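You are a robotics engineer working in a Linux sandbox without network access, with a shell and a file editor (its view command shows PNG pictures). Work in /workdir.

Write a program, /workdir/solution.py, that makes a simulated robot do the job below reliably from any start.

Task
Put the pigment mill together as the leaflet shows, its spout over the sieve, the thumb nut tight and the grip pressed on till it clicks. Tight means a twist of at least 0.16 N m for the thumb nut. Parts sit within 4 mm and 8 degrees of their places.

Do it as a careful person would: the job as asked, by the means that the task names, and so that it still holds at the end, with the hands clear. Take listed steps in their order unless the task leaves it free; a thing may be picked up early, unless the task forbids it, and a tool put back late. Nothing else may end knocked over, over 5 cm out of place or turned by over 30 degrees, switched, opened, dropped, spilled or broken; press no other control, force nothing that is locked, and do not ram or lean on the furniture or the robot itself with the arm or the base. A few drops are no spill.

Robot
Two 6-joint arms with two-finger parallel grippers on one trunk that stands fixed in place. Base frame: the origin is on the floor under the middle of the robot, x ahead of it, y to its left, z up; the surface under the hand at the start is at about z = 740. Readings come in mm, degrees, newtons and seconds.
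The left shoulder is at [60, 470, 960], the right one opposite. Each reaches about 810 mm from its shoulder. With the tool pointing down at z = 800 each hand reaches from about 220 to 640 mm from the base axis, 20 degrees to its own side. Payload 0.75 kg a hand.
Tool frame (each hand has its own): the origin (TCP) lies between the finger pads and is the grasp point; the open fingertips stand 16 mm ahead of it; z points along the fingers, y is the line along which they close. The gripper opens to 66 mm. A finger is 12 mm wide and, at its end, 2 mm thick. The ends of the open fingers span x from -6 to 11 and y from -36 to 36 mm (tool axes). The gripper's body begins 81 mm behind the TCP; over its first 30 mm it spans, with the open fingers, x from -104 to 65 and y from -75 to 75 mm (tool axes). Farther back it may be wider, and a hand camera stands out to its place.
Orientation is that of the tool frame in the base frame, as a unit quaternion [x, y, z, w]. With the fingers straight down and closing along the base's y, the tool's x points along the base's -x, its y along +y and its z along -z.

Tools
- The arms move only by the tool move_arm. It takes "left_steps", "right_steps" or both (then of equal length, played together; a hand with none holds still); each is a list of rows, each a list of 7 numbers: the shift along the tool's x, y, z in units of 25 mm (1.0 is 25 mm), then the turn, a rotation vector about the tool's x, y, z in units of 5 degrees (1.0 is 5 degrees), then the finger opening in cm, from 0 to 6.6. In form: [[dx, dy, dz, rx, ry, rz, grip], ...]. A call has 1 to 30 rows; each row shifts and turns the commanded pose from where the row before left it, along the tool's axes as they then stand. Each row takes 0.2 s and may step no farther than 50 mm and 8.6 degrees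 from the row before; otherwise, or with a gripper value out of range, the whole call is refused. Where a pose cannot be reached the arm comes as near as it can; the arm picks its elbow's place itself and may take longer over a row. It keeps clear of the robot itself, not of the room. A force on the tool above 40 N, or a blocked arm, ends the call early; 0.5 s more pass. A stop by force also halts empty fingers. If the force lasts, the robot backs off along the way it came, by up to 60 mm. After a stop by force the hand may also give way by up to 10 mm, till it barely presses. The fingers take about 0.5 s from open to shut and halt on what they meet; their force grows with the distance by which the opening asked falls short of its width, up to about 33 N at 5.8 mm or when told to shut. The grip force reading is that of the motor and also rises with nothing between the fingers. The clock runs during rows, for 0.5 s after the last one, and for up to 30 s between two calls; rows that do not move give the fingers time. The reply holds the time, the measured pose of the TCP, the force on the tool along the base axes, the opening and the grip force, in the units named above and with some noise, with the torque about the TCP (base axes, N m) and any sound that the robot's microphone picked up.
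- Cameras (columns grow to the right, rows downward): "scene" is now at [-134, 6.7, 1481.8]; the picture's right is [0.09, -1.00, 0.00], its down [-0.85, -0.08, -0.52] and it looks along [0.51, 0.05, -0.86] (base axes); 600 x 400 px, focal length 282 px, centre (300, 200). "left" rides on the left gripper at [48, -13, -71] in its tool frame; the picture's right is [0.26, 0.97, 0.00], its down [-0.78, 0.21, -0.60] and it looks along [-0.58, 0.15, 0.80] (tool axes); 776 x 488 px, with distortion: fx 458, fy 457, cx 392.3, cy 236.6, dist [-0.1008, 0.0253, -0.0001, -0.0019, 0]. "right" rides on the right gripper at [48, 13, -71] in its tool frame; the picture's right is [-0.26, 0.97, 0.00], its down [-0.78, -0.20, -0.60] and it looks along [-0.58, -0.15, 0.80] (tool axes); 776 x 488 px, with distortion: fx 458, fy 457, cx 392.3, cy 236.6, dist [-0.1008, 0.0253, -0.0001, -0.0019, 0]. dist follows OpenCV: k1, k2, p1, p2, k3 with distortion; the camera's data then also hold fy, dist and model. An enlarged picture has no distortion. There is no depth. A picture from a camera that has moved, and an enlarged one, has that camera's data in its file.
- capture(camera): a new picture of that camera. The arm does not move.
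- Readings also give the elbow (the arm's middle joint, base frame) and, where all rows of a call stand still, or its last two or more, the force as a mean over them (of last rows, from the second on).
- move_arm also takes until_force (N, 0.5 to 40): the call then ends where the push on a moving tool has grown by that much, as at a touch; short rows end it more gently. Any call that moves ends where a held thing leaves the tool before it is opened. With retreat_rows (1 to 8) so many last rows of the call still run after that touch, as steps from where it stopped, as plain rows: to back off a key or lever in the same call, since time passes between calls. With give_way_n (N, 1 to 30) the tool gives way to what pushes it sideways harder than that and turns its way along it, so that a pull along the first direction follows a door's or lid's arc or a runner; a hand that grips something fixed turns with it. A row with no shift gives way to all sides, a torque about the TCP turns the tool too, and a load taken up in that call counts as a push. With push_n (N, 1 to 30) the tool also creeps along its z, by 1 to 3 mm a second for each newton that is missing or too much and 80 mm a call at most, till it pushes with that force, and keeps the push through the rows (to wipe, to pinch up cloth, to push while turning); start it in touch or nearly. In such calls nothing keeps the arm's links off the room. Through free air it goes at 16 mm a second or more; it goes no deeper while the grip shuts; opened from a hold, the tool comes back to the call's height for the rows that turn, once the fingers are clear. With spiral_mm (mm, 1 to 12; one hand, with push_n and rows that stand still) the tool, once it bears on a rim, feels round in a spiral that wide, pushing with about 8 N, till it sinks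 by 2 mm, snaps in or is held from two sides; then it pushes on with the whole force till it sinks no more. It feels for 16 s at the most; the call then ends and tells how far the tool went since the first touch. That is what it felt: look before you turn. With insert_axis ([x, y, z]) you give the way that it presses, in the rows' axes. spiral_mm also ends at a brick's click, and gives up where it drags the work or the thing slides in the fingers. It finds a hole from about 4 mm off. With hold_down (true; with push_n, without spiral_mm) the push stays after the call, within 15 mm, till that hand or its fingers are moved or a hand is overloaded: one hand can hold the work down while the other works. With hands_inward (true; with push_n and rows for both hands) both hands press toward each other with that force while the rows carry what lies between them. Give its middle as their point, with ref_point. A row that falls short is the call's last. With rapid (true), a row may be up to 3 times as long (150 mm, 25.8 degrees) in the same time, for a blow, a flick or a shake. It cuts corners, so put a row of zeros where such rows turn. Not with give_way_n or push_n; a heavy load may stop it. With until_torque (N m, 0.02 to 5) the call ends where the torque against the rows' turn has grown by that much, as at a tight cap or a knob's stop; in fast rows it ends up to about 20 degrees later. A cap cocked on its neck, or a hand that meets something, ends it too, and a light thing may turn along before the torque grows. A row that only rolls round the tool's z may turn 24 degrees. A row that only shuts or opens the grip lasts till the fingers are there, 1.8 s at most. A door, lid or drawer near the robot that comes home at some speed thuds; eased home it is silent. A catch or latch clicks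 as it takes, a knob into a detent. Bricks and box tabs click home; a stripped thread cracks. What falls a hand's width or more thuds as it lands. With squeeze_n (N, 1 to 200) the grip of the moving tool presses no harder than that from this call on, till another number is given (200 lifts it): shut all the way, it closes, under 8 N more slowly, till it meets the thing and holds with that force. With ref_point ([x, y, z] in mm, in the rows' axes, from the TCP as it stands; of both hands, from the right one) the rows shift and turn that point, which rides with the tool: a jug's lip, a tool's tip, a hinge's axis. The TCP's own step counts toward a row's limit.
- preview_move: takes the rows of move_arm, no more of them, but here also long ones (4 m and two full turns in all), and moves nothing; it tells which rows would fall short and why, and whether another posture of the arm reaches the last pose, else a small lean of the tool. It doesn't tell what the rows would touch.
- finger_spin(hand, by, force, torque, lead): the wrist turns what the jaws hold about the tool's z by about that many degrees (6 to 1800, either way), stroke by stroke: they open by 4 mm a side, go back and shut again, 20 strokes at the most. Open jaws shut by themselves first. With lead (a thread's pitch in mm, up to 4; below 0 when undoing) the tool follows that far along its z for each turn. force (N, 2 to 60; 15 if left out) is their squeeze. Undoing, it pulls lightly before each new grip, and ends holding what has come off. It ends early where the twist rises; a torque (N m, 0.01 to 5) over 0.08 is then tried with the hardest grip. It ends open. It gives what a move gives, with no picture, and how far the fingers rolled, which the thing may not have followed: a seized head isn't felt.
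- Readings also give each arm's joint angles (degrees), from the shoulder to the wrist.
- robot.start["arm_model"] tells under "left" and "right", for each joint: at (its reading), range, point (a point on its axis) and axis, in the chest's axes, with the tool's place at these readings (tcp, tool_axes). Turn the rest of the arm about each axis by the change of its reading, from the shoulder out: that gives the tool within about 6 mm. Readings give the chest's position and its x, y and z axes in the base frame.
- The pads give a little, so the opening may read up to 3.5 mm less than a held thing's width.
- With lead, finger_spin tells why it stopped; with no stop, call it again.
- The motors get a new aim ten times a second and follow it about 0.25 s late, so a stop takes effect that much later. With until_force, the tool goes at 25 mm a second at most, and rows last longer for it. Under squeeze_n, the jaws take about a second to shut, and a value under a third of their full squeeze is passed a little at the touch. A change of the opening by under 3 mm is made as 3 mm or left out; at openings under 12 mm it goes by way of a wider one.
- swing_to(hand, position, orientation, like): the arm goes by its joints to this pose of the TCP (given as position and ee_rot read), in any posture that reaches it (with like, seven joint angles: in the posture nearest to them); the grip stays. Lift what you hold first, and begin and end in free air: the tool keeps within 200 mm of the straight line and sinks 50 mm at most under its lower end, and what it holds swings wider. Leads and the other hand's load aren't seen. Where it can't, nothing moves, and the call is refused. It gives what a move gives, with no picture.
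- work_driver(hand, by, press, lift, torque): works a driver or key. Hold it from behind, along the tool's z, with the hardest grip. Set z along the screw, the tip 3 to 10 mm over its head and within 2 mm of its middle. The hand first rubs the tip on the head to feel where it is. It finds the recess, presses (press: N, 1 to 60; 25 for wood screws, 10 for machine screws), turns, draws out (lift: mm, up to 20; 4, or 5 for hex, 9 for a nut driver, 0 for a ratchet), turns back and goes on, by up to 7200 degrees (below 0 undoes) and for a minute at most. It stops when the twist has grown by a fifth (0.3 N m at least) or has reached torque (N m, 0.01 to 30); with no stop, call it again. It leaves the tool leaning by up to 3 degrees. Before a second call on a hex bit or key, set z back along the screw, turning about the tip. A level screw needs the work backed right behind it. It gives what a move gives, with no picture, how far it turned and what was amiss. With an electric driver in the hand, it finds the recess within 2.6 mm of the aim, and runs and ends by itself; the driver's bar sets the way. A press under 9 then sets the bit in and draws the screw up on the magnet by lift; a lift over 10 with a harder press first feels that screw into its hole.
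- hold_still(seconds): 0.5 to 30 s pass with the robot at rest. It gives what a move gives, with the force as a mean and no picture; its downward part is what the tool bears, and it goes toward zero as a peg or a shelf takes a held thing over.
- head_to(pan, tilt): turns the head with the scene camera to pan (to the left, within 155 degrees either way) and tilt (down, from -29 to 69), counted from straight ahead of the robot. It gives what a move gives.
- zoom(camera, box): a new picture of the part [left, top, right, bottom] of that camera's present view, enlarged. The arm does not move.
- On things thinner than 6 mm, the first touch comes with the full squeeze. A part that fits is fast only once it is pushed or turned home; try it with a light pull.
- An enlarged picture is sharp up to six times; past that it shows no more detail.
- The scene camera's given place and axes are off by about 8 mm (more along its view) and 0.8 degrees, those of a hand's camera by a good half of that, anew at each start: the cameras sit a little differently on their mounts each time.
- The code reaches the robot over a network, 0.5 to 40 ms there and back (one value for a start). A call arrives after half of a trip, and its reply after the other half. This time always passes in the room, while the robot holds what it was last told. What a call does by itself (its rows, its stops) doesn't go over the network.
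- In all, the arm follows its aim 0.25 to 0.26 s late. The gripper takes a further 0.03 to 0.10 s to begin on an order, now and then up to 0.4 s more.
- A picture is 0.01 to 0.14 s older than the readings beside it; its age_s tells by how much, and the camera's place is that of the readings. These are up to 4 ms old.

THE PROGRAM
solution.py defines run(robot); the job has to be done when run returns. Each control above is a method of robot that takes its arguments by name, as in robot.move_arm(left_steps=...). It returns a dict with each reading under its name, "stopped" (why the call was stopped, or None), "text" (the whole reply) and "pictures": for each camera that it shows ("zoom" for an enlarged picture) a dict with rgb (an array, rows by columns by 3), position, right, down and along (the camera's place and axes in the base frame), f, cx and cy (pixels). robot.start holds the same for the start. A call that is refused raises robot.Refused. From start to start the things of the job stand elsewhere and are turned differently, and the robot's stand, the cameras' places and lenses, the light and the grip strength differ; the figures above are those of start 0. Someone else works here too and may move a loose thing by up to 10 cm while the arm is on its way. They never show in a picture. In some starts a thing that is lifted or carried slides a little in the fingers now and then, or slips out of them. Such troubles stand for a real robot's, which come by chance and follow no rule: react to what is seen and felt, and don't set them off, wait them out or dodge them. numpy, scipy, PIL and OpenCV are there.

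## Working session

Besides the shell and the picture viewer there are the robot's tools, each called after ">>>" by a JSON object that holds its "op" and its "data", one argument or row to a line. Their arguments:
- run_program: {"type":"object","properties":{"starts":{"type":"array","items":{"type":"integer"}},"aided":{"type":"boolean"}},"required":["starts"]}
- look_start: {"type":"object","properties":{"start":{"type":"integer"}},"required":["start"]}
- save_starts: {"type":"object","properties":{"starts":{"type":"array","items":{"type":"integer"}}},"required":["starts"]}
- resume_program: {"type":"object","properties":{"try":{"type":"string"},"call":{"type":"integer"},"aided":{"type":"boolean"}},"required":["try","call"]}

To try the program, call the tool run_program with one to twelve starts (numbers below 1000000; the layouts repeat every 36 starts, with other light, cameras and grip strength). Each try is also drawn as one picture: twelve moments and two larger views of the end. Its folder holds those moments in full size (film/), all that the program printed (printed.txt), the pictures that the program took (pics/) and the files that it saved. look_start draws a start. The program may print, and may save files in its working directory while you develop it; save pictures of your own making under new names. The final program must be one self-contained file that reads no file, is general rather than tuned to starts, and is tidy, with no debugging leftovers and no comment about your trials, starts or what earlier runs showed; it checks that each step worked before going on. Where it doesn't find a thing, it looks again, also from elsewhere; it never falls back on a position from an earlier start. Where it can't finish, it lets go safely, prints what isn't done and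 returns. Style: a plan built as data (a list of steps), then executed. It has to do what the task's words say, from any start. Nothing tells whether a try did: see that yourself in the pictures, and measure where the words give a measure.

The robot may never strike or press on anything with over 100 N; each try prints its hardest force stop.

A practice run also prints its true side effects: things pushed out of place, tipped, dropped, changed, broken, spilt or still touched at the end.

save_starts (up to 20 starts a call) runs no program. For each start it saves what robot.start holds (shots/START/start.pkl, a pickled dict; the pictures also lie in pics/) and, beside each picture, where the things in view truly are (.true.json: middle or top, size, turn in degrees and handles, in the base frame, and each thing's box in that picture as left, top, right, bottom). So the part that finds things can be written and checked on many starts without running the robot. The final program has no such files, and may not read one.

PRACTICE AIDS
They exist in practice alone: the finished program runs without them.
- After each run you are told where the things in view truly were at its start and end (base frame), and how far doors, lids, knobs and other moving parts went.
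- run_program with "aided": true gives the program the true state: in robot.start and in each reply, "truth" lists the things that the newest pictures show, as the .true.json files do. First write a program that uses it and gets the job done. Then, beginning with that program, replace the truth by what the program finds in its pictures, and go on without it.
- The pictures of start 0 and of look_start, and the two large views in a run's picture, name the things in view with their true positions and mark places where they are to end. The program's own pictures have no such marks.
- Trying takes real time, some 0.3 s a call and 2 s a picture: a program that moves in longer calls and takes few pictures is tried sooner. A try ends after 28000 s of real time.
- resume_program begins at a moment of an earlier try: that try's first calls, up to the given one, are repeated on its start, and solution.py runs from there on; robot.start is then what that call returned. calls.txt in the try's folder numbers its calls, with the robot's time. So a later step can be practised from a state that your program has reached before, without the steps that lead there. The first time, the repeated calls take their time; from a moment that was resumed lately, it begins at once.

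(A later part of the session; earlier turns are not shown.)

```bash
cd /workdir && cat src/e_plan.py src/f_find.py
```

```text
# ----------------------------------------------------------------------------
# Planning: grasps, places to look from and ways that touch nothing
# ----------------------------------------------------------------------------

BACK_OFF = 55.0
LIFT = 35.0
DETOUR = 4.0


def clearance(points, radii, things, cap=30.0):
    """For each set of points with radii, the least room between them and the things."""
    least = np.full(len(points), cap)
    low, high = (points - radii[:, None]).min(1) - cap, (points + radii[:, None]).max(1) + cap
    for thing in things:
        corners = apply(thing.world, thing.shape.corners)
        first, last = corners.min(0), corners.max(0)
        sets = np.flatnonzero(((low < last) & (high > first)).all(1))
        outside = np.maximum(first - points[sets], points[sets] - last).max(2) - radii
        rows, columns = np.nonzero(outside < least[sets, None])
        if len(rows):
            room = thing.shape.clearance(apply(inv(thing.world), points[sets[rows], columns])) - radii[columns]
            np.minimum.at(least, sets[rows], room)
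    return least


def opening_for(width):
    return np.minimum(width + 20, WIDE_OPEN)


class Station:
    """A pose in which a part can be taken or left, with what each grasp costs there."""

    def __init__(self, bench, part, T, rises, floor):
        self.bench, self.part, self.T, self.rises = bench, part, T, rises
        self.costs, self.checked = {}, set()
        self.tools = T @ part.grasps
        for arm in bench.arms:
            corners = arm.tool.shape.corners
            lowest = (self.tools[:, 2, :3] @ corners.T).min(1) + self.tools[:, 2, 3]
            tilt = np.degrees(np.arccos(np.clip(-self.tools[:, 2, 2], -1, 1)))
            usable = np.flatnonzero((lowest > floor + 7) & (tilt < 100))
            ends = (self.tools[usable], self.tools[usable] @ shift(z=-BACK_OFF), lifted(self.tools[usable], rises[-1]))
            q = np.array([arm.joints_for(tools) for tools in ends])
            self.costs[arm] = np.full(len(self.tools), np.inf)
            self.costs[arm][usable] = (strain(q).max(0) + 0.6 * (tilt[usable] / 45) ** 2 + 3 * np.abs(self.tools[usable, 2, 1])
                                       + np.where(np.ptp(q, axis=0).max(1) > 40, np.inf, 0))

    def check(self, arm):
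        """Adds the cost of coming near other things."""
        self.checked.add(arm)
        others = self.bench.obstacles(self.part)
        here = Frame(self.T, shape=self.part.shape)
        width = self.part.widths[0]
        sweeps = [(shift(z=-back), 0, opening_for(width), others + [here]) for back in (0, 15, 35, BACK_OFF)]
        sweeps += [(np.eye(4), rise, width, others) for rise in self.rises]
        costs, room = self.costs[arm], np.full(len(self.tools), np.inf)
        for back, rise, opening, things in sweeps:
            left = np.flatnonzero((costs < 12) & (room > 0))
            if len(left):
                q = arm.joints_for(lifted(self.tools[left] @ back, rise))
                room[left] = np.minimum(room[left], clearance(*arm.feelers(q, opening), things, cap=5.0))
        self.costs[arm] = np.where((costs < 12) & (room > 0), costs + 2 * (1 - np.minimum(room, 5) / 5) ** 2, np.inf)

    def by_kind(self, arm):
        least = np.full(self.part.kinds.max() + 1, np.inf)
        np.minimum.at(least, self.part.kinds, self.costs[arm])
        return least

    def best(self, arm, kind):
        return np.where(self.part.kinds == kind, self.costs[arm], np.inf).argmin()


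def best_leg(start, end):
    """(cost, arm, kind of grasp) for taking a part from one station to another."""
    options = []
    for arm in start.costs:
        total = start.by_kind(arm) + end.by_kind(arm)
        options.append((total.min(), arm, total.argmin()))
    return min(options, key=lambda option: option[0])


def best_route(routes):
    """The cheapest of these lists of stations, as (cost, stations, legs)."""
    while True:
        legs = [[best_leg(a, b) for a, b in zip(route, route[1:])] for route in routes]
        costs = [sum(leg[0] for leg in own) + DETOUR * (len(own) - 1) for own in legs]
        i = int(np.argmin(costs))
        unchecked = [(station, leg[1]) for j, leg in enumerate(legs[i]) for station in routes[i][j:j + 2]
                     if leg[1] not in station.checked]
        if not unchecked or not np.isfinite(costs[i]):
            return costs[i], routes[i], legs[i]
        station, arm = unchecked[0]
        station.check(arm)
        routes = [route for route, cost in zip(routes, costs) if np.isfinite(cost)]


class Bench:
    """What is known of the work place."""

    def __init__(self, link):
        self.link, self.arms, self.parts = link, link.arms, mill_parts()
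        self.stand = Frame(np.eye(4), shape=stand_shape())
        self.board = Frame(np.eye(4), shape=board_shape())
        self.brackets = Frame(np.eye(4), self.board, bracket_shape())
        table = Shape().solid(box(150, 1100, -1200, 1200, 600, TABLE_HEIGHT))
        deck = Shape().solid(box(-400, 200, -580, 580, 600, 835))
        self.fixtures = [Frame(np.eye(4), shape=table), Frame(np.eye(4), shape=deck)]
        self.random = np.random.default_rng(0)

    def other(self, arm):
        return self.arms[arm is self.arms[0]]

    def obstacles(self, *without):
        return self.fixtures + [part for part in self.parts.values() if part.found and part not in without]

    def solids(self):
        """All that can hide something from a camera."""
        parts = [part for part in self.parts.values() if part.found]
        return [self.stand, self.board, *parts, *self.arms[0].bodies(), *self.arms[1].bodies()]

    def seat(self, part):
        """Where the part is to end; the grip's place goes with the crank."""
        crank = self.parts["crank"]
        if part.name == "grip" and crank.seated:
            return crank.world @ inv(crank.seat) @ part.seat
        return self.stand.world @ part.seat

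    def free_spots(self, part, count=10):
        """Points on the board where the part can be put down for a new grip."""
        low, high = BOARD.min(0) + part.radius + 15, BOARD.max(0) - part.radius - 15
        grid = np.stack(np.meshgrid(np.arange(low[0], high[0], 20), np.linspace(low[1], high[1], 10)), -1).reshape(-1, 2)
        spots = apply(self.board.world, at_height(grid, 0))
        things = [thing for thing in self.obstacles(part)[2:] if thing is not self.board]
        room = clearance(spots[:, None] + 4 * UP, np.array([part.radius]), things, cap=70.0)
        chosen = []
        for i in np.argsort(norm(spots - self.stand.world[:3, 3], axis=1) / 25 - room):
            if room[i] > 12 and all(norm(spots[i] - other) > 75 for other in chosen):
                chosen.append(spots[i])
        return chosen[:count]

    def stages(self, part, lying):
        """Stations on the board, with the part upright or on its side."""
        if lying:
            posture = ry(90) @ pose(-part.middle)
            posture, yaws = lifted(posture, -apply(posture, part.shape.corners)[:, 2].min()), range(0, 360, 30)
        else:
            posture, yaws = np.eye(4), range(0, max(part.symmetry, 1), 30)
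        return [Station(self, part, pose(spot) @ rz(yaw) @ posture, (LIFT,), spot[2])
                for spot in self.free_spots(part) for yaw in yaws]

    def route(self, part):
        """The best way to bring a part to its seat, directly or by way of the board: (stations, legs)."""
        here = Station(self, part, part.world, (LIFT,), TABLE_HEIGHT)
        seat = Station(self, part, self.seat(part), (part.clear / 2, part.clear + 10), TABLE_HEIGHT + BOARD_THICKNESS)
        best = best_route([[here, seat]])
        if best[0] > DETOUR + 1:
            stages = self.stages(part, lying=part.name == "grip" or lean(part.world) > 130)
            best = best_route([[here, seat]] + [[here, stage, seat] for stage in stages])
        if not np.isfinite(best[0]):
            raise Trouble(f"no grip takes the {part.name} to its place")
        log('route', part.name, round(best[0], 2), [(round(c, 2), a.name) for c, a, k in best[2]], [s.T[:3, 3] for s in best[1]])  #DEV
        return best[1:]

    def viewpoints(self, arm, target, distances, tilts, margin, extra=()):
        """Postures that show the target just beyond the fingers: joint angles and lines of sight."""
        eye, sight = arm.camera.T[:3, 3], unit((-0.44, -0.11 * arm.side, 0.89))
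        tools = np.array([pose(target) @ tool_turn(azimuth, tilt) @ pose(-eye - sight * distance)
                          for azimuth in range(0, 360, 15) for tilt in tilts for distance in distances])
        q = arm.joints_for(tools)
        keep = strain(q) < 2
        if keep.any():
            keep[keep] = clearance(*arm.feelers(q[keep], WIDE_OPEN), self.obstacles() + list(extra), cap=margin + 1.0) > margin
        return q[keep], tools[keep, :3, :3] @ sight

    def way(self, arm, goal, margin):
        """Joint postures that lead the arm, with what it holds, to the goal."""
        things = self.obstacles(arm.held) + self.other(arm).bodies()
        load = None if arm.held is None else apply(arm.held.T, arm.held.shape.corners)
        opening = max(arm.width, arm.opening)
        ends = np.array([arm.q, goal])
        tips = arm.tool_at(ends)[:, :3, 3]

        def room(q):
            return clearance(*arm.feelers(q, opening, load), things, cap=margin + 1.0)

        slack = room(ends) - 1

        def free(q):
            away = norm(arm.tool_at(q)[:, None, :3, 3] - tips, axis=2)
            return room(q) >= np.minimum((slack + 0.15 * away).min(1), margin)

        def open_between(a, b):
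            return free(np.linspace(a, b, int(np.abs(a - b) @ (9, 8, 7, 4, 4, 2) / 22) + 3)).all()

        if open_between(*ends):
            return [goal]
        raised = np.array([arm.joints_for(lifted(arm.tool_at(q), rise)) for q in ends for rise in (30, 70, 130, 200)])
        blends = ends[0] + self.random.uniform(-0.1, 1.1, (70, 1)) * (ends[1] - ends[0])
        scatter = self.random.normal((0, -10, -5, 0, 0, 0), (12, 10, 12, 12, 14, 15), (70, 6))
        nodes = np.clip(np.vstack([raised, blends + scatter, PARKED]), LOWEST, HIGHEST)
        nodes = np.vstack([ends, nodes[free(nodes)]])
        places = arm.tool_at(nodes)[:, :3, 3]
        lengths = norm(places[:, None] - places, axis=2) + 1.5 * norm(nodes[:, None] - nodes, axis=2) + 60
        known = set()
        for _ in range(250):
            before = dijkstra(lengths, indices=1, return_predecessors=True)[1]
            if before[0] < 0:
                break
            chain = [0]
            while chain[-1] != 1:
                chain.append(before[chain[-1]])
            for a, b in zip(chain, chain[1:]):
                if (a, b) not in known and not open_between(nodes[a], nodes[b]):
                    lengths[a, b] = lengths[b, a] = 0
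                    break
                known.add((a, b))
            else:
                return list(nodes[chain[1:]])
        raise Trouble(f"no free way for the {arm.name} arm")

    def travel(self, arm, goal, margin=18.0):
        arm.trim = np.eye(4)
        if np.abs(goal - arm.q).max() > 1.5:
            arm.run(self.way(arm, goal, margin), pace=1.0 if arm.held is None else 0.7)

    def reach(self, arm, tool):
        arm.trim = np.eye(4)
        self.travel(arm, arm.joints_for(tool))

    def park(self, arm):
        self.travel(arm, PARKED, margin=30.0)


# ----------------------------------------------------------------------------
# Finding the stand and the parts
# ----------------------------------------------------------------------------


class Lookout:
    """Uses the head's camera to find the stand and the loose parts."""

    TILE = np.array([99, 66])

    def __init__(self, bench):
        self.bench, self.link, self.eye, self.wide = bench, bench.link, None, None

    def turn_head(self, pan, tilt):
        self.link.call("head_to", pan=float(pan), tilt=float(tilt))
        picture = self.link.picture("scene")
        self.eye = Frame(camera_pose(picture))
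        self.wide = View(picture, self.eye)

    def enlarged(self, points):
        """A view of these points, pieced together from enlarged pictures."""
        pixels = self.wide.pixels(points)
        counts = np.minimum(np.ceil(np.ptp(pixels, axis=0) / self.TILE), self.wide.size // self.TILE).astype(int)
        corner = np.clip(np.round((pixels.min(0) + pixels.max(0) - counts * self.TILE) / 2), 0, self.wide.size - counts * self.TILE)
        tiles = [[self.link.picture("scene", np.r_[corner + self.TILE * (i, j), corner + self.TILE * (i + 1, j + 1)])
                  for i in range(counts[0])] for j in range(counts[1])]
        picture = {**tiles[0][0], "rgb": np.vstack([np.hstack([tile["rgb"] for tile in row]) for row in tiles])}
        dev_save('mosaic', dict(pic=picture, eye=self.eye.T, board=self.bench.board.T))  #DEV
        return View(picture, self.eye)

    def work_area(self):
        edge = BOARD + np.sign(BOARD) * 110
        return apply(self.bench.board.world, np.vstack([at_height(edge, -BOARD_THICKNESS), at_height(edge, 30)]))

    def guess_stand(self, view, yaws):
        """The likeliest poses of the board with the stand on it."""
        board, stand = self.bench.board, self.bench.stand
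        height, guesses = TABLE_HEIGHT + BOARD_THICKNESS, []
        for x, y, yaw in itertools.product((400, 500, 600, 700), range(-300, 301, 100), yaws):
            board.T = stand.T = shift(x, y, height) @ rz(yaw)
            origin = view.pixels(stand.T[:3, 3])
            reach = norm(view.pixels(stand.T[:3, 3] + (0, 65, 0)) - origin)
            scores = sum(share * slide(view, *outline(view, body, (), 3, 120)[1:], reach, 2)
                         for body, share in ((stand, 0.4), (self.bench.brackets, 0.4), (board, 0.2)))
            score, offset = best_shifts(scores, 2, 1)[0]
            guesses.append((score, pose(level_point(view, origin + offset, height)) @ rz(yaw)))
        return [T for _, T in sorted(guesses, key=lambda guess: -guess[0])[:3]]

    def fit_stand(self, view, reaches, depths=(0,)):
        """Corrects the head camera's pose by the stand and the board; returns how well they match."""
        bench, start, results = self.bench, self.eye.T, []
        bodies = [bench.stand, bench.brackets, bench.board]
        for depth in depths:
            self.eye.T = pose(depth * unit(bench.stand.T[:3, 3] - start[:3, 3])) @ start
            scores = fit([(view, body) for body in bodies], {self.eye: (15, 2.5)}, bodies, reaches, most=250)
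            results.append((np.mean([score for score, _ in scores]), self.eye.T))
        score, self.eye.T = max(results, key=lambda result: result[0])
        log('fit_stand', np.array([r[0] for r in results]))  #DEV
        return score

    def find_stand(self):
        bench = self.bench
        for pan, tilt, spread in ((0, 50, 10), (0, 44, 40), (15, 50, 40), (-15, 50, 40)):
            self.turn_head(pan, tilt)
            told = self.eye.T
            corners = self.wide.pixels(box(300, 750, -550, 550, 750, 850))
            view = View(self.link.picture("scene", np.clip(np.r_[corners.min(0), corners.max(0)], 0, np.tile(self.wide.size, 2))), self.eye)
            for T in self.guess_stand(view, -90 + np.arange(-spread, spread + 1, 5)):
                bench.board.T, bench.stand.T, self.eye.T = T, T, told
                self.fit_stand(view, (8, 6, 4, 3, 2), depths=range(-45, 46, 15))
                close = self.enlarged(self.work_area())
                score = self.fit_stand(close, (10, 8, 6, 4, 2, 2), depths=(-8, 0, 8))
                dev_draw('stand', close, [bench.stand, bench.brackets, bench.board], (), (score,))  #DEV
                if score > 0.55:
                    self.anchor(told)
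                    bench.fixtures += [bench.board, bench.brackets, bench.stand, Frame(np.eye(4), bench.board, keep_out_shape())]
                    return close
        raise Trouble("the stand was not found")

    def anchor(self, told):
        """Moves the camera and the stand together, level, to agree with the line that the camera is said to look along."""
        step = gap(self.eye.T, told)
        step[:3] -= 0.9 * told[:3, 2] * step[2] / told[2, 2]
        move = nudge(self.eye.T, step * (1, 1, 0, 0, 0, 0.5)) @ inv(self.eye.T)
        for frame in (self.eye, self.bench.board, self.bench.stand):
            frame.T = move @ frame.T
        log('stand', self.bench.stand.T[:3, 3], heading(self.bench.stand.T[:3, 0]), 'eye', gap(told, self.eye.T))  #DEV

    def find_parts(self, parts, view=None):
        dev_find(self, parts, view)  #DEV
```

```bash
cd /workdir && cat src/g_job.py; for f in dev/hooks.py dev/build.py dev/e1.py dev/r.py dev/off.py dev/replay.py dev/m.py dev/crop.py; do echo "## $f"; cat $f; done
```

```text
# ----------------------------------------------------------------------------
# The work
# ----------------------------------------------------------------------------


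class Fitter:
    def __init__(self, robot):
        self.link = Link(robot)
        self.bench = Bench(self.link)
        self.lookout = Lookout(self.bench)
        self.arms, self.parts = self.link.arms, self.bench.parts

    # Getting ready

    def survey(self):
        for arm in self.arms:
            arm.take_stock()
            self.bench.park(arm)
        view = self.lookout.find_stand()
        self.lookout.find_parts(list(self.parts.values()), view)

    def find_camera(self, arm):
        """Finds where the hand's camera sits from the fingers' outlines."""
        pairs = []
        for opening in (WIDE_OPEN, 40, 16):
            arm.grip(opening, rest=3)
            view = arm.look()
            fingers = [Frame(finger.T, arm.tool, finger.shape) for finger in arm.fingers]
            if not pairs:
                outlines = [outline(view, finger, fingers)[1:] for finger in fingers]
                _, offset = best_shifts(slide(view, *map(np.concatenate, zip(*outlines)), 60, 4), 4, 1)[0]
                middle = view.pixels(arm.tool.T[:3, 3])
                arm.camera.T[:3, 3] += (view.ray(middle) - view.ray(middle + offset)) @ arm.tool.T[:3, :3] * 90
            pairs += [(view, finger) for finger in fingers]
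        fit(pairs, {arm.camera: (4, 0.3)}, reaches=(30, 20, 12, 8))
        scores = fit(pairs, {arm.camera: (2, 0.2)}, reaches=(4, 2, 2))
        log(arm.name, 'camera', arm.camera.T[:3, 3], np.array(scores)[:, 0])  #DEV
        arm.grip(WIDE_OPEN)
        return np.median([score for score, _ in scores]) > 0.6

    def sight_stand(self, arm):
        """Calibrates an arm by one more picture of the stand."""
        bench, view, things = self.bench, arm.look(), self.bench.solids()
        bodies, expected, results = [bench.stand, bench.brackets], arm.tool.T, []
        for _, middle, offset in matches(view, bench.stand, things, 40 if len(arm.sightings) > 1 else 110, count=3):
            arm.tool.T = expected
            swing_camera(view, arm.tool, middle, offset)
            fit([(view, body) for body in bodies], {arm.tool: (10, 3)}, things, (16, 12, 8, 6))
            scores = fit([(view, body) for body in bodies], {arm.tool: (5, 1.5)}, things, (4, 3, 2))
            results.append((np.average([s for s, _ in scores], weights=[n + 1 for _, n in scores]), arm.tool.T))
        score, arm.tool.T = max(results, key=lambda result: result[0], default=(0, expected))
        dev_draw('calib', view, bodies, things, (score, gap(expected, arm.tool.T)))  #DEV
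        if score > 0.45:
            arm.calibrate(arm.tool.T, apply(bench.stand.world, (25, 0, 50)))
        arm.tool.T = arm.tool_at(arm.q)

    def calibrate(self, arm):
        bench, target = self.bench, apply(self.bench.stand.world, (25, 0, 50))
        postures, _ = bench.viewpoints(arm, target, (240, 300, 370), (-30, -15, 0, 15, 30), 40, bench.other(arm).bodies())
        postures = postures[np.abs(postures[:, 5]) < 100]
        visited, camera_found = [], False
        while len(arm.sightings) < 6:
            if len(visited) >= min(12, len(postures)):
                raise Trouble(f"the {arm.name} hand does not see the stand")
            if visited:
                novelty = norm((postures[:, None] - visited) * (3, 2, 1.5, 1, 1, 0.5), axis=2).min(1)
            else:
                novelty = -norm(postures[:, 3:] - (0, 70, 0), axis=1)
            visited.append(postures[novelty.argmax()])
            bench.travel(arm, visited[-1], margin=35.0)
            camera_found = camera_found or self.find_camera(arm)
            if camera_found:
                self.sight_stand(arm)
        bench.park(arm)

    # Taking a part

    def spot(self, arm, part, reach):
        """Looks for a loose part within reach mm of where it is thought to lie."""
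        view, things = arm.look(), self.bench.solids()
        expected, tool, results = part.T, arm.tool.T, []
        centre = part.centre
        pixel = view.pixels(centre)
        for _, _, offset in matches(view, part, things, reach * view.f[0] / norm(centre - view.frame.world[:3, 3]), count=3):
            part.T, arm.tool.T = pose(level_point(view, pixel + offset, centre[2]) - centre) @ expected, tool
            fit([(view, part)], {part: (4, 4, 1.5, 3, 3, 4)}, things, (16, 10, 6))
            score = fit([(view, part)], {part: (2, 2, 1, 2, 2, 2)}, things, (4, 3, 2))[0][0]
            results.append((score, part.T))
        score, part.T = max(results, key=lambda result: result[0], default=(0, expected))
        dev_draw('spot ' + part.name, view, [part], things, (score, gap(expected, part.T)))  #DEV
        log('  ', dev_truth(self, part))  #DEV
        if score < 0.42:
            part.T, part.found = expected, False
            raise Trouble(f"the {part.name} is not where it was")

    def see_in_hand(self, arm):
        """Finds how the held part sits between the fingers."""
        part, view, things = arm.held, arm.look(), self.bench.solids()
        expected, results = part.T, []
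        pixel, distance = view.pixels(part.centre), norm(part.centre - view.frame.world[:3, 3])
        for offset in [(0, 0)] + [offset for _, _, offset in matches(view, part, things, 50, count=2)]:
            part.T = pose((view.ray(pixel + offset) - view.ray(pixel)) @ arm.tool.T[:3, :3] * distance) @ expected
            fit([(view, part)], {part: (3, 1, 3, 4, 7, 4)}, things, (20, 14, 9, 6))
            results.append((fit([(view, part)], {part: (1.5, 2.5)}, things, (4, 3, 2))[0][0], part.T))
        score, part.T = max(results, key=lambda result: result[0])
        dev_draw('hand ' + part.name, view, [part], things, (score, gap(expected, part.T)))  #DEV
        return score

    def pick(self, part, arm, index):
        bench, grasp, width = self.bench, part.grasps[index], part.widths[index]
        bench.park(bench.other(arm))
        arm.opening, planned = opening_for(width), part.world
        bench.reach(arm, planned @ grasp @ shift(z=-BACK_OFF))
        self.spot(arm, part, 25)
        moved = gap(planned, part.world)
        if norm(moved[:3]) > 12 or norm(moved[3:]) > 15:
            raise Trouble(f"the {part.name} lies otherwise than planned for")
        arm.line(part.world @ grasp @ shift(z=-22), step=12)
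        self.spot(arm, part, 8)
        arm.settle(part.world @ grasp, within=1.2, tries=2, step=6)
        arm.grip(0, rest=3)
        log('width', arm.width)  #DEV
        if not width - 5 < arm.width < width + 4 or arm.width < 0.5:
            raise Trouble(f"the fingers missed the {part.name}")
        arm.held, part.parent, part.T = part, arm.tool, inv(grasp)
        arm.line(lifted(arm.tool.T, LIFT), step=7, rest=2)
        if self.see_in_hand(arm) < 0.35:
            raise Trouble(f"the {part.name} is not seen in the hand")

    def release(self, arm):
        part = arm.held
        arm.held, part.T, part.parent = None, part.world, None
        arm.grip(opening_for(part.widths[0]), rest=2)

    def withdraw(self, arm):
        arm.line(arm.tool.T @ shift(z=-BACK_OFF), step=10, rest=2)

    # Putting a part in its place

    def watch(self, arm, target, tools):
        """Brings the other hand to where its camera sees the target from the side."""
        watcher = self.bench.other(arm)
        working = [body for tool in tools for body in arm.bodies(arm.joints_for(tool))]
        postures, sights = self.bench.viewpoints(watcher, target, (210, 260, 330, 420), (20, 30, 40, 50), 30, working)
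        if not len(postures):
            raise Trouble("no place to watch from")
        eyes = (watcher.tool_at(postures) @ watcher.camera.T)[:, :3, 3]
        own = unit(np.cross(target - (tools[0] @ arm.camera.T)[:3, 3], UP))
        marks = target + np.vstack([at_height(polygon(14, 6), z) for z in (-12, 6)])
        screens = arm.bodies(arm.joints_for(tools[0])) + [self.bench.stand]
        hidden = np.array([1 - visible_from(eye, marks, screens).mean() for eye in eyes])
        costs = strain(postures) + 4 * hidden + 3 * (1 - np.abs(sights @ own)) + norm(eyes - target, axis=1) / 150
        log('watch', costs.min().round(2), 'hidden', hidden[costs.argmin()].round(2), 'sight', sights[costs.argmin()], 'dist', norm(eyes - target, axis=1)[costs.argmin()].round())  #DEV
        watcher.opening = WIDE_OPEN
        self.bench.travel(watcher, postures[costs.argmin()], margin=25.0)

    def close_up(self, arm, target, radius):
        """An enlarged picture of the ball of this radius around the target."""
        wide = View(self.link.robot.start["pictures"][arm.name], arm.camera)
        half = min(radius * wide.f[0] / norm(target - arm.camera.world[:3, 3]) / wide.size[1], 0.5) * wide.size
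        middle = np.clip(wide.pixels(target), half, wide.size - half)
        return arm.look(np.r_[middle - half, middle + half])

    def measure(self, arm, part):
        """Fits a part, the stand and both hands to a picture from each hand. Returns how well the part matches."""
        bench, watcher = self.bench, self.bench.other(arm)
        views = [arm.look(), self.close_up(watcher, part.world[:3, 3] - 20 * UP, 85)]
        things = bench.solids()
        marks = [bench.stand] + [other for other in self.parts.values() if other.seated and other is not part]
        pairs = [(view, body) for body in [part] + marks for view in views]
        spreads = {arm.tool: (1.0, 0.2), watcher.tool: (1.5, 0.3), part: (1.0, 1.5)}
        before = [frame.T for frame in spreads]  #DEV
        scores = fit(pairs, spreads, things, (10, 7, 4, 3, 2))
        for view in views: dev_draw('measure ' + part.name, view, [part] + marks, things, (np.array(scores)[:, 0], *[gap(T, f.T) for T, f in zip(before, spreads)]) if view is views[0] else '')  #DEV
        for hand in self.arms:
            hand.set_trim(hand.tool.T)
        return scores[0][0], scores[1][0]

    def nearest_turn(self, part, target):
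        """The target, turned about its axis as far toward the part's present turn as its symmetry allows."""
        relative = inv(target) @ part.world
        yaw = heading((turn_onto(relative[:3, 2], UP) @ relative)[:3, 0])
        return target @ rz(round(yaw / part.symmetry) * part.symmetry if part.symmetry else yaw)

    def align(self, arm, target, within):
        """Brings the held part to the target by what both cameras see."""
        part = arm.held
        for _ in range(5):
            self.measure(arm, part)
            goal = self.nearest_turn(part, target)
            miss = gap(part.world, goal)
            log(' align', miss, dev_truth(self, part))  #DEV
            if norm(miss[:2]) < within and abs(miss[2]) < 2 and norm(miss[3:]) < 1.2:
                return
            arm.settle(goal @ inv(part.T), within=0.7 * within, tries=3, step=5)

    def lower(self, arm, target, careful):
        """Lowers the held part toward the target, the first mm in small steps. Returns how far above it it stopped."""
        part = arm.held
        tool = self.nearest_turn(part, target) @ inv(part.T)
        start = aim = part.world[2, 3] - target[2, 3]
        while True:
            aim = max(aim - (3 if start - aim < careful else 8), 0)
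            arm.line(lifted(tool, aim), step=3, rest=0, learn=False)
            height = part.world[2, 3] - target[2, 3]
            log('  lower', round(aim, 1), gap(lifted(tool, aim), arm.tool.T))  #DEV
            if aim == 0 or height > aim + 6:
                return height

    def put_down(self, arm, target):
        part = arm.held
        self.bench.reach(arm, lifted(target, LIFT) @ inv(part.T))
        self.see_in_hand(arm)
        arm.settle(lifted(self.nearest_turn(part, target), 7) @ inv(part.T), within=1.5, tries=2)
        self.lower(arm, lifted(target, -2), 10)
        self.release(arm)
        part.T = self.nearest_turn(part, pose((*part.T[:2, 3], target[2, 3]), target[:3, :3]))
        self.withdraw(arm)

    def thread_on(self, arm, seat):
        """Lowers the held part from above onto its seat."""
        part = arm.held
        tools = [lifted(seat, rise) @ inv(part.T) for rise in (part.entry, part.clear + 25, 0)]
        self.bench.reach(arm, lifted(seat, part.clear + 22) @ inv(part.T))
        self.watch(arm, lifted(seat, part.entry)[:3, 3], tools + [tools[-1] @ shift(z=-BACK_OFF)])
        self.see_in_hand(arm)
        if part.clear > part.entry:
            self.align(arm, lifted(seat, part.clear + 10), 2.0)
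            self.lower(arm, lifted(seat, part.entry + 4), 0)
        for _ in range(5):
            self.align(arm, lifted(seat, part.entry + 3), 0.6)
            height = self.lower(arm, lifted(seat, -1.5), 8) - 1.5
            log('height', height)  #DEV
            if height < 3 or part.name in ('thumb nut', 'grip'):
                return
            arm.line(lifted(arm.tool.T, part.entry + 3 - height), step=4, rest=2, learn=False)
        raise Trouble(f"the {part.name} does not go on")

    def bring(self, part):
        """Takes a part, by way of the board if need be, and lowers it onto its seat. Returns the arm that holds it."""
        for _ in range(4):
            stations, legs = self.bench.route(part)
            _, arm, kind = legs[0]
            index = stations[0].best(arm, kind)
            target = stations[1].tools[stations[1].best(arm, kind)] @ inv(part.grasps[index])
            log(' grasp', arm.name, 'z', stations[0].tools[index][:3, 2], '->', (target @ part.grasps[index])[:3, 2], 'q', arm.joints_for(stations[0].tools[index]), arm.joints_for(target @ part.grasps[index]))  #DEV
            self.pick(part, arm, index)
            if len(legs) == 1:
                self.thread_on(arm, target)
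                return arm
            self.put_down(arm, target)
        raise Trouble(f"the {part.name} could not be brought into a good grip")

    def place(self, name):
        part = self.parts[name]
        arm = self.bring(part)
        self.release(arm)
        self.withdraw(arm)
        self.measure(arm, part)
        part.seated = True
        log('SEATED', part.name, gap(self.bench.stand.world @ part.seat, part.world))  #DEV


## dev/hooks.py

# ---------------- DEV HOOKS ----------------
import pickle, time, os, traceback, sys
np.set_printoptions(precision=2, suppress=True, linewidth=250)
DEV = dict(n=0, calls=0, t=0, truth={}, log=None, t0=time.time(), draw=True)
def log(*a):
    if DEV['log'] is None: DEV['log'] = open('log.txt', 'w')
    print(f"[{DEV['calls']} {DEV['t']:.0f}s {time.time()-DEV['t0']:.0f}]", *a, file=DEV['log'], flush=True)
def dev_reply(control, arguments, reply):
    DEV['calls'] += 1; DEV['t'] = reply.get('t', DEV['t']); DEV['last'] = reply
    for t in reply.get('truth', []): DEV['truth'][t['name']] = t
    extra = [l for l in reply['text'].split('\n') if not l.startswith(('t:', 'left', 'right', 'chest', 'head'))]
    if control not in ('capture', 'zoom') and (extra or reply['stopped']): log('REPLY', control, reply['stopped'], extra)
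def dev_save(tag, data):
    DEV['n'] += 1; pickle.dump(data, open(f"{DEV['n']:03d}_{tag}.pkl", 'wb'))
def dev_draw(tag, view, bodies, things, info=''):
    DEV['n'] += 1
    if info != '': log(f"#{DEV['n']}", tag, *[np.round(x, 2) for x in info])
    if not DEV['draw']: return
    k = 2 if view.size[0] < 1000 else 1
    im = cv2.resize(np.ascontiguousarray(view.rgb), None, fx=k, fy=k, interpolation=cv2.INTER_CUBIC)
    for i, b in enumerate(bodies):
        for p in outline(view, b, things, spacing=6, most=700)[1]:
            cv2.circle(im, tuple(np.round(((p + .5) * k - .5) * 8).astype(int).tolist()), 10, (0, 255, 0) if i == 0 else (0, 255, 255), -1, cv2.LINE_AA, 3)
    os.makedirs('v', exist_ok=True); cv2.imwrite(f"v/{DEV['n']:03d}_{tag.replace(' ', '_')}.jpg", im[..., ::-1], [1, 88])
TRUE = {'cup': 'china cup', 'sieve': 'brass sieve', 'pan': 'copper pan', 'bed stone': 'grey bed stone', 'runner stone': 'red runner stone', 'crank': 'crank arm', 'collar': 'brass collar', 'thumb nut': 'thumb nut', 'grip': 'wooden grip'}
def true_pose(part, t, az=0):
    c = part.shape.corners; mid = (c.min(0) + c.max(0)) / 2
    return pose(t['centre']) @ (rz(az) @ ry(t['tilt']) @ rz(-az) if t['tilt'] else np.eye(4)) @ rz(t['yaw']) @ pose(-mid)
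def dev_find(self, parts, view):
    if view is None: view = self.enlarged(self.work_area())
    T = DEV['truth']; s = T['mill stand']
    move = self.bench.stand.T @ inv(pose(s['centre']) @ rz(s['yaw']) @ shift(-40, 0, -83))
    for part in parts:
        t = T[TRUE[part.name]]; res = []
        for az in (range(0, 360, 15) if t['tilt'] else [0]):
            part.T = move @ true_pose(part, t, az)
            res.append((fit([(view, part)], {part: (2, 3)}, (), (4, 3, 2))[0][0], part.T))
        sc, part.T = max(res, key=lambda r: r[0]); part.found = True
        log('found', part.name, round(sc, 2), part.centre, lean(part.T).round())
    dev_draw('parts', view, parts, ())
class P(pickle.Pickler):
    def persistent_id(s, o): return 'robot' if o is DEV['robot'] else None
class U(pickle.Unpickler):
    def persistent_load(s, pid): return DEV['robot']
    def find_class(s, m, n): return globals()[n] if m == '<run_path>' else super().find_class(m, n)
def checkpoint(f, tag):
    import types
    m = types.ModuleType('<run_path>'); m.__dict__.update(globals()); old = sys.modules.get('<run_path>'); sys.modules['<run_path>'] = m
    P(open(f"ck_{tag.replace(' ', '_')}.pkl", 'wb')).dump((f, DEV['calls'], DEV['truth'])); log('CHECKPOINT', tag, DEV['calls'])
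def restore(path):
    f, DEV['calls'], DEV['truth'] = U(open(path, 'rb')).load()
    for a in f.arms: a.read(DEV['robot'].start)
    return f
def lag(a): return backward(a.side, a.aim) - a.q
def main(robot, body):
    DEV['robot'] = robot
    for t in robot.start.get('truth', []): DEV['truth'][t['name']] = t
    try: body(robot)
    except Exception: log(traceback.format_exc()); print(traceback.format_exc()[-200:])
    pickle.dump(DEV.get('lag', []), open('lag.pkl', 'wb'))
def run(robot): main(robot, body)
def dev_truth(f, part):
    T = DEV['truth']; t = T.get(TRUE[part.name])
    if t is None or 'mill stand' not in T: return ''
    s = T['mill stand']; S = pose(s['centre']) @ rz(s['yaw']) @ shift(-40, 0, -83)
    c = part.shape.corners; mine = inv(f.bench.stand.world) @ part.world
    return f"true {apply(inv(S), t['centre'])} yaw {wrap(t['yaw'] - s['yaw'], part.symmetry or 360):.0f} tilt {t['tilt']} | mine {apply(mine, (c.min(0) + c.max(0)) / 2)} yaw {wrap(heading(mine[:3, 0]), part.symmetry or 360):.1f} tilt {lean(mine):.1f}"
## dev/build.py
import sys,glob
mode=sys.argv[1]
src=''.join(open(f).read() for f in sorted(glob.glob('/workdir/src/*.py')))
if mode=='final':
    src='\n'.join(l for l in src.split('\n') if not l.endswith('#DEV')).rstrip()+'\n'
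else:
    src+=open('/workdir/dev/hooks.py').read()+open(f'/workdir/dev/{mode}.py').read()
compile(src,'solution.py','exec'); open('/workdir/solution.py','w').write(src)
## dev/e1.py
def body(robot):
    f=Fitter(robot); f.survey()
    for a in f.arms: f.calibrate(a)
    checkpoint(f,'ready')
    for n in list(f.parts)[:8]:
        f.place(n); checkpoint(f,n)
## dev/r.py
def body(robot):
    f=restore('/workdir/runs/016_start15/ck_pan.pkl')
    for n in ['bed stone']:
        f.place(n); checkpoint(f,n)
## dev/off.py
import glob,sys
exec(''.join(open(f).read() for f in sorted(glob.glob('/workdir/src/*.py')))+open('/workdir/dev/hooks.py').read())
DEV['log']=sys.stdout
class Fake:
    start=None
DEV['robot']=Fake()
def load(path):
    return U(open(path,'rb')).load()[0]
## dev/replay.py
exec(open('/workdir/dev/off.py').read())
import json,re
from PIL import Image
def pictures(d):
    calls=[int(l.split()[0]) for l in open(d+'/calls.txt') if 'capture' in l or 'zoom' in l]
    pics=[p for p in sorted(glob.glob(d+'/pics/*.png'),key=lambda p:int(p.split('/')[-1].split('_')[0])) if not p.split('/')[-1].startswith('000')]
    return dict(zip(calls[len(calls)-len(pics):],pics))
def pic(p): return dict(json.load(open(p[:-3]+'json')),rgb=np.array(Image.open(p).convert('RGB')))
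def snap(view,f,name):
    P=f.bench.parts
    return dict(view=(np.ascontiguousarray(view.rgb),view.f,view.centre,view.dist),cam=view.frame.world,name=name,
      frames={**{k:p.world for k,p in P.items() if p.found and (p.seated or k==name)},'stand':f.bench.stand.world},
      arms=[(a.side,a.tool.T,a.width) for a in f.arms])
def replay(run):
    global dev_draw
    d='/workdir/runs/'+run; pics=pictures(d); out=[]; DEV['draw']=False; DEV['log']=open('/dev/null','w')
    Fake.start=dict(pictures={h:pic(f'{d}/pics/000_{h}.png') for h in('left','right')})
    f=load(d+'/ck_ready.pkl'); state={}
    def put(p):
        c=pic(p); T=camera_pose(c)
        name=[a for a in f.arms if a.name in p] or [a for a in f.arms if a is not state['arm']]
        a=name[0]; mount=pose((48,13*a.side,-71),np.c_[unit((-.26*a.side,.97,0)),(-.78,-.2*a.side,-.6),(-.58,-.15*a.side,.8)])
        mount[:3,:3]=MOUNT[a.side]
        a.q=backward(a.side,T@inv(mount)); a.tool.T=a.tool_at(a.q); return a,c
    MOUNT={a.side:a.camera.T[:3,:3] for a in f.arms}
    lines=open(d+'/log.txt').read().split('\n')
    for i,l in enumerate(lines):
        m=re.match(r'\[(\d+) \S+ \d+\] (.*)',l)
        if not m: continue
        n,t=int(m[1]),m[2]
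        if t.startswith('CHECKPOINT'): f=load(d+'/ck_'+t[11:].rsplit(' ',1)[0].replace(' ','_')+'.pkl')
        if t.startswith('route'):
            part=f.parts[re.match(r'route (\D+) ',t)[1]]; st,legs=f.bench.route(part); arm=state['arm']=legs[0][1]; idx=st[0].best(arm,legs[0][2])
            for a in f.arms: a.trim=np.eye(4); a.q=PARKED; a.tool.T=a.tool_at(a.q)
            arm.width=float(opening_for(part.widths[0]))
        if t.startswith('width'): arm.width=float(t.split()[1]); arm.held,part.parent,part.T=part,arm.tool,inv(part.grasps[idx])
        if t.startswith('height') and float(t.split()[1])>4: state['skip']=part.name
        m=re.match(r'#\d+ (spot|hand|measure) ',t)
        if m and state.get('skip')!=part.name and 'SEATED' not in lines[i+1]:
            for fi,s in zip(arm.fingers,(-1,1)): fi.T=shift(y=s*arm.width/2)
            queue=[put(pics[k])[1] for k in ([n-1,n] if m[1]=='measure' else [n])]; views=[]
            f.link.picture=lambda *a,**k: queue.pop(0)
            dev_draw=lambda tag,view,*a: views.append(view)
            try: f.spot(arm,part,20) if m[1]=='spot' else f.see_in_hand(arm) if m[1]=='hand' else f.measure(arm,part)
            except Trouble as e: print(e); continue
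            out.append((m[1],[snap(v,f,part.name) for v in views]))
    pickle.dump(out,open(f'/workdir/data/{run}.pkl','wb')); print(run,len(out))
for r in sys.argv[1:]: replay(r)
## dev/m.py
import sys,glob,cv2,numpy as np
# usage: m.py rundir n1 n2 ... [-w width] -> /tmp/m.jpg
a=sys.argv[1:]; w=900
if '-w' in a: i=a.index('-w'); w=int(a[i+1]); del a[i:i+2]
d=glob.glob('/workdir/runs/'+a[0]+'*')[0]; ims=[]
for n in a[1:]:
    p=glob.glob(f'{d}/v/{int(n):03d}_*')[0] if n.isdigit() else glob.glob(f'{d}/{n}*')[0]
    im=cv2.imread(p); im=cv2.resize(im,(w,int(w*488/776)),interpolation=cv2.INTER_AREA); cv2.putText(im,p.split('/')[-1],(5,18),0,.55,(255,255,255),2); ims.append(im)
c=2 if w>650 else 3
while len(ims)%c: ims.append(ims[0]*0)
cv2.imwrite('/tmp/m.jpg',np.vstack([np.hstack(ims[i:i+c]) for i in range(0,len(ims),c)]),[1,88])
## dev/crop.py
import sys,glob,cv2,numpy as np
# crop.py run n1 n2 ... : crops round the green dots
a=sys.argv[1:]; d=glob.glob('/workdir/runs/'+a[0]+'*')[0]; ims=[]; W,H=640,500
for n in a[1:]:
    p=glob.glob(f'{d}/v/{int(n):03d}_*')[0]; im=cv2.imread(p)
    y,x=np.nonzero((im[...,1]>200)&(im[...,0]<70)&(im[...,2]<70))
    if len(x)<5: x=np.array([0,im.shape[1]]); y=np.array([0,im.shape[0]])
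    cx,cy=(x.min()+x.max())/2,(y.min()+y.max())/2; k=min(W/(np.ptp(x)*1.15+30),H/(np.ptp(y)*1.15+30),3)
    im=cv2.warpAffine(im,np.array([[k,0,W/2-k*cx],[0,k,H/2-k*cy]]),(W,H),flags=cv2.INTER_CUBIC); im=(255*(im/255)**.7).astype(np.uint8)
    cv2.putText(im,p.split('/')[-1],(5,18),0,.55,(255,255,255),2); ims.append(im)
while len(ims)%3: ims.append(ims[0]*0)
cv2.imwrite('/tmp/m.jpg',np.vstack([np.hstack(ims[i:i+3]) for i in range(0,len(ims),3)]),[1,90])
```

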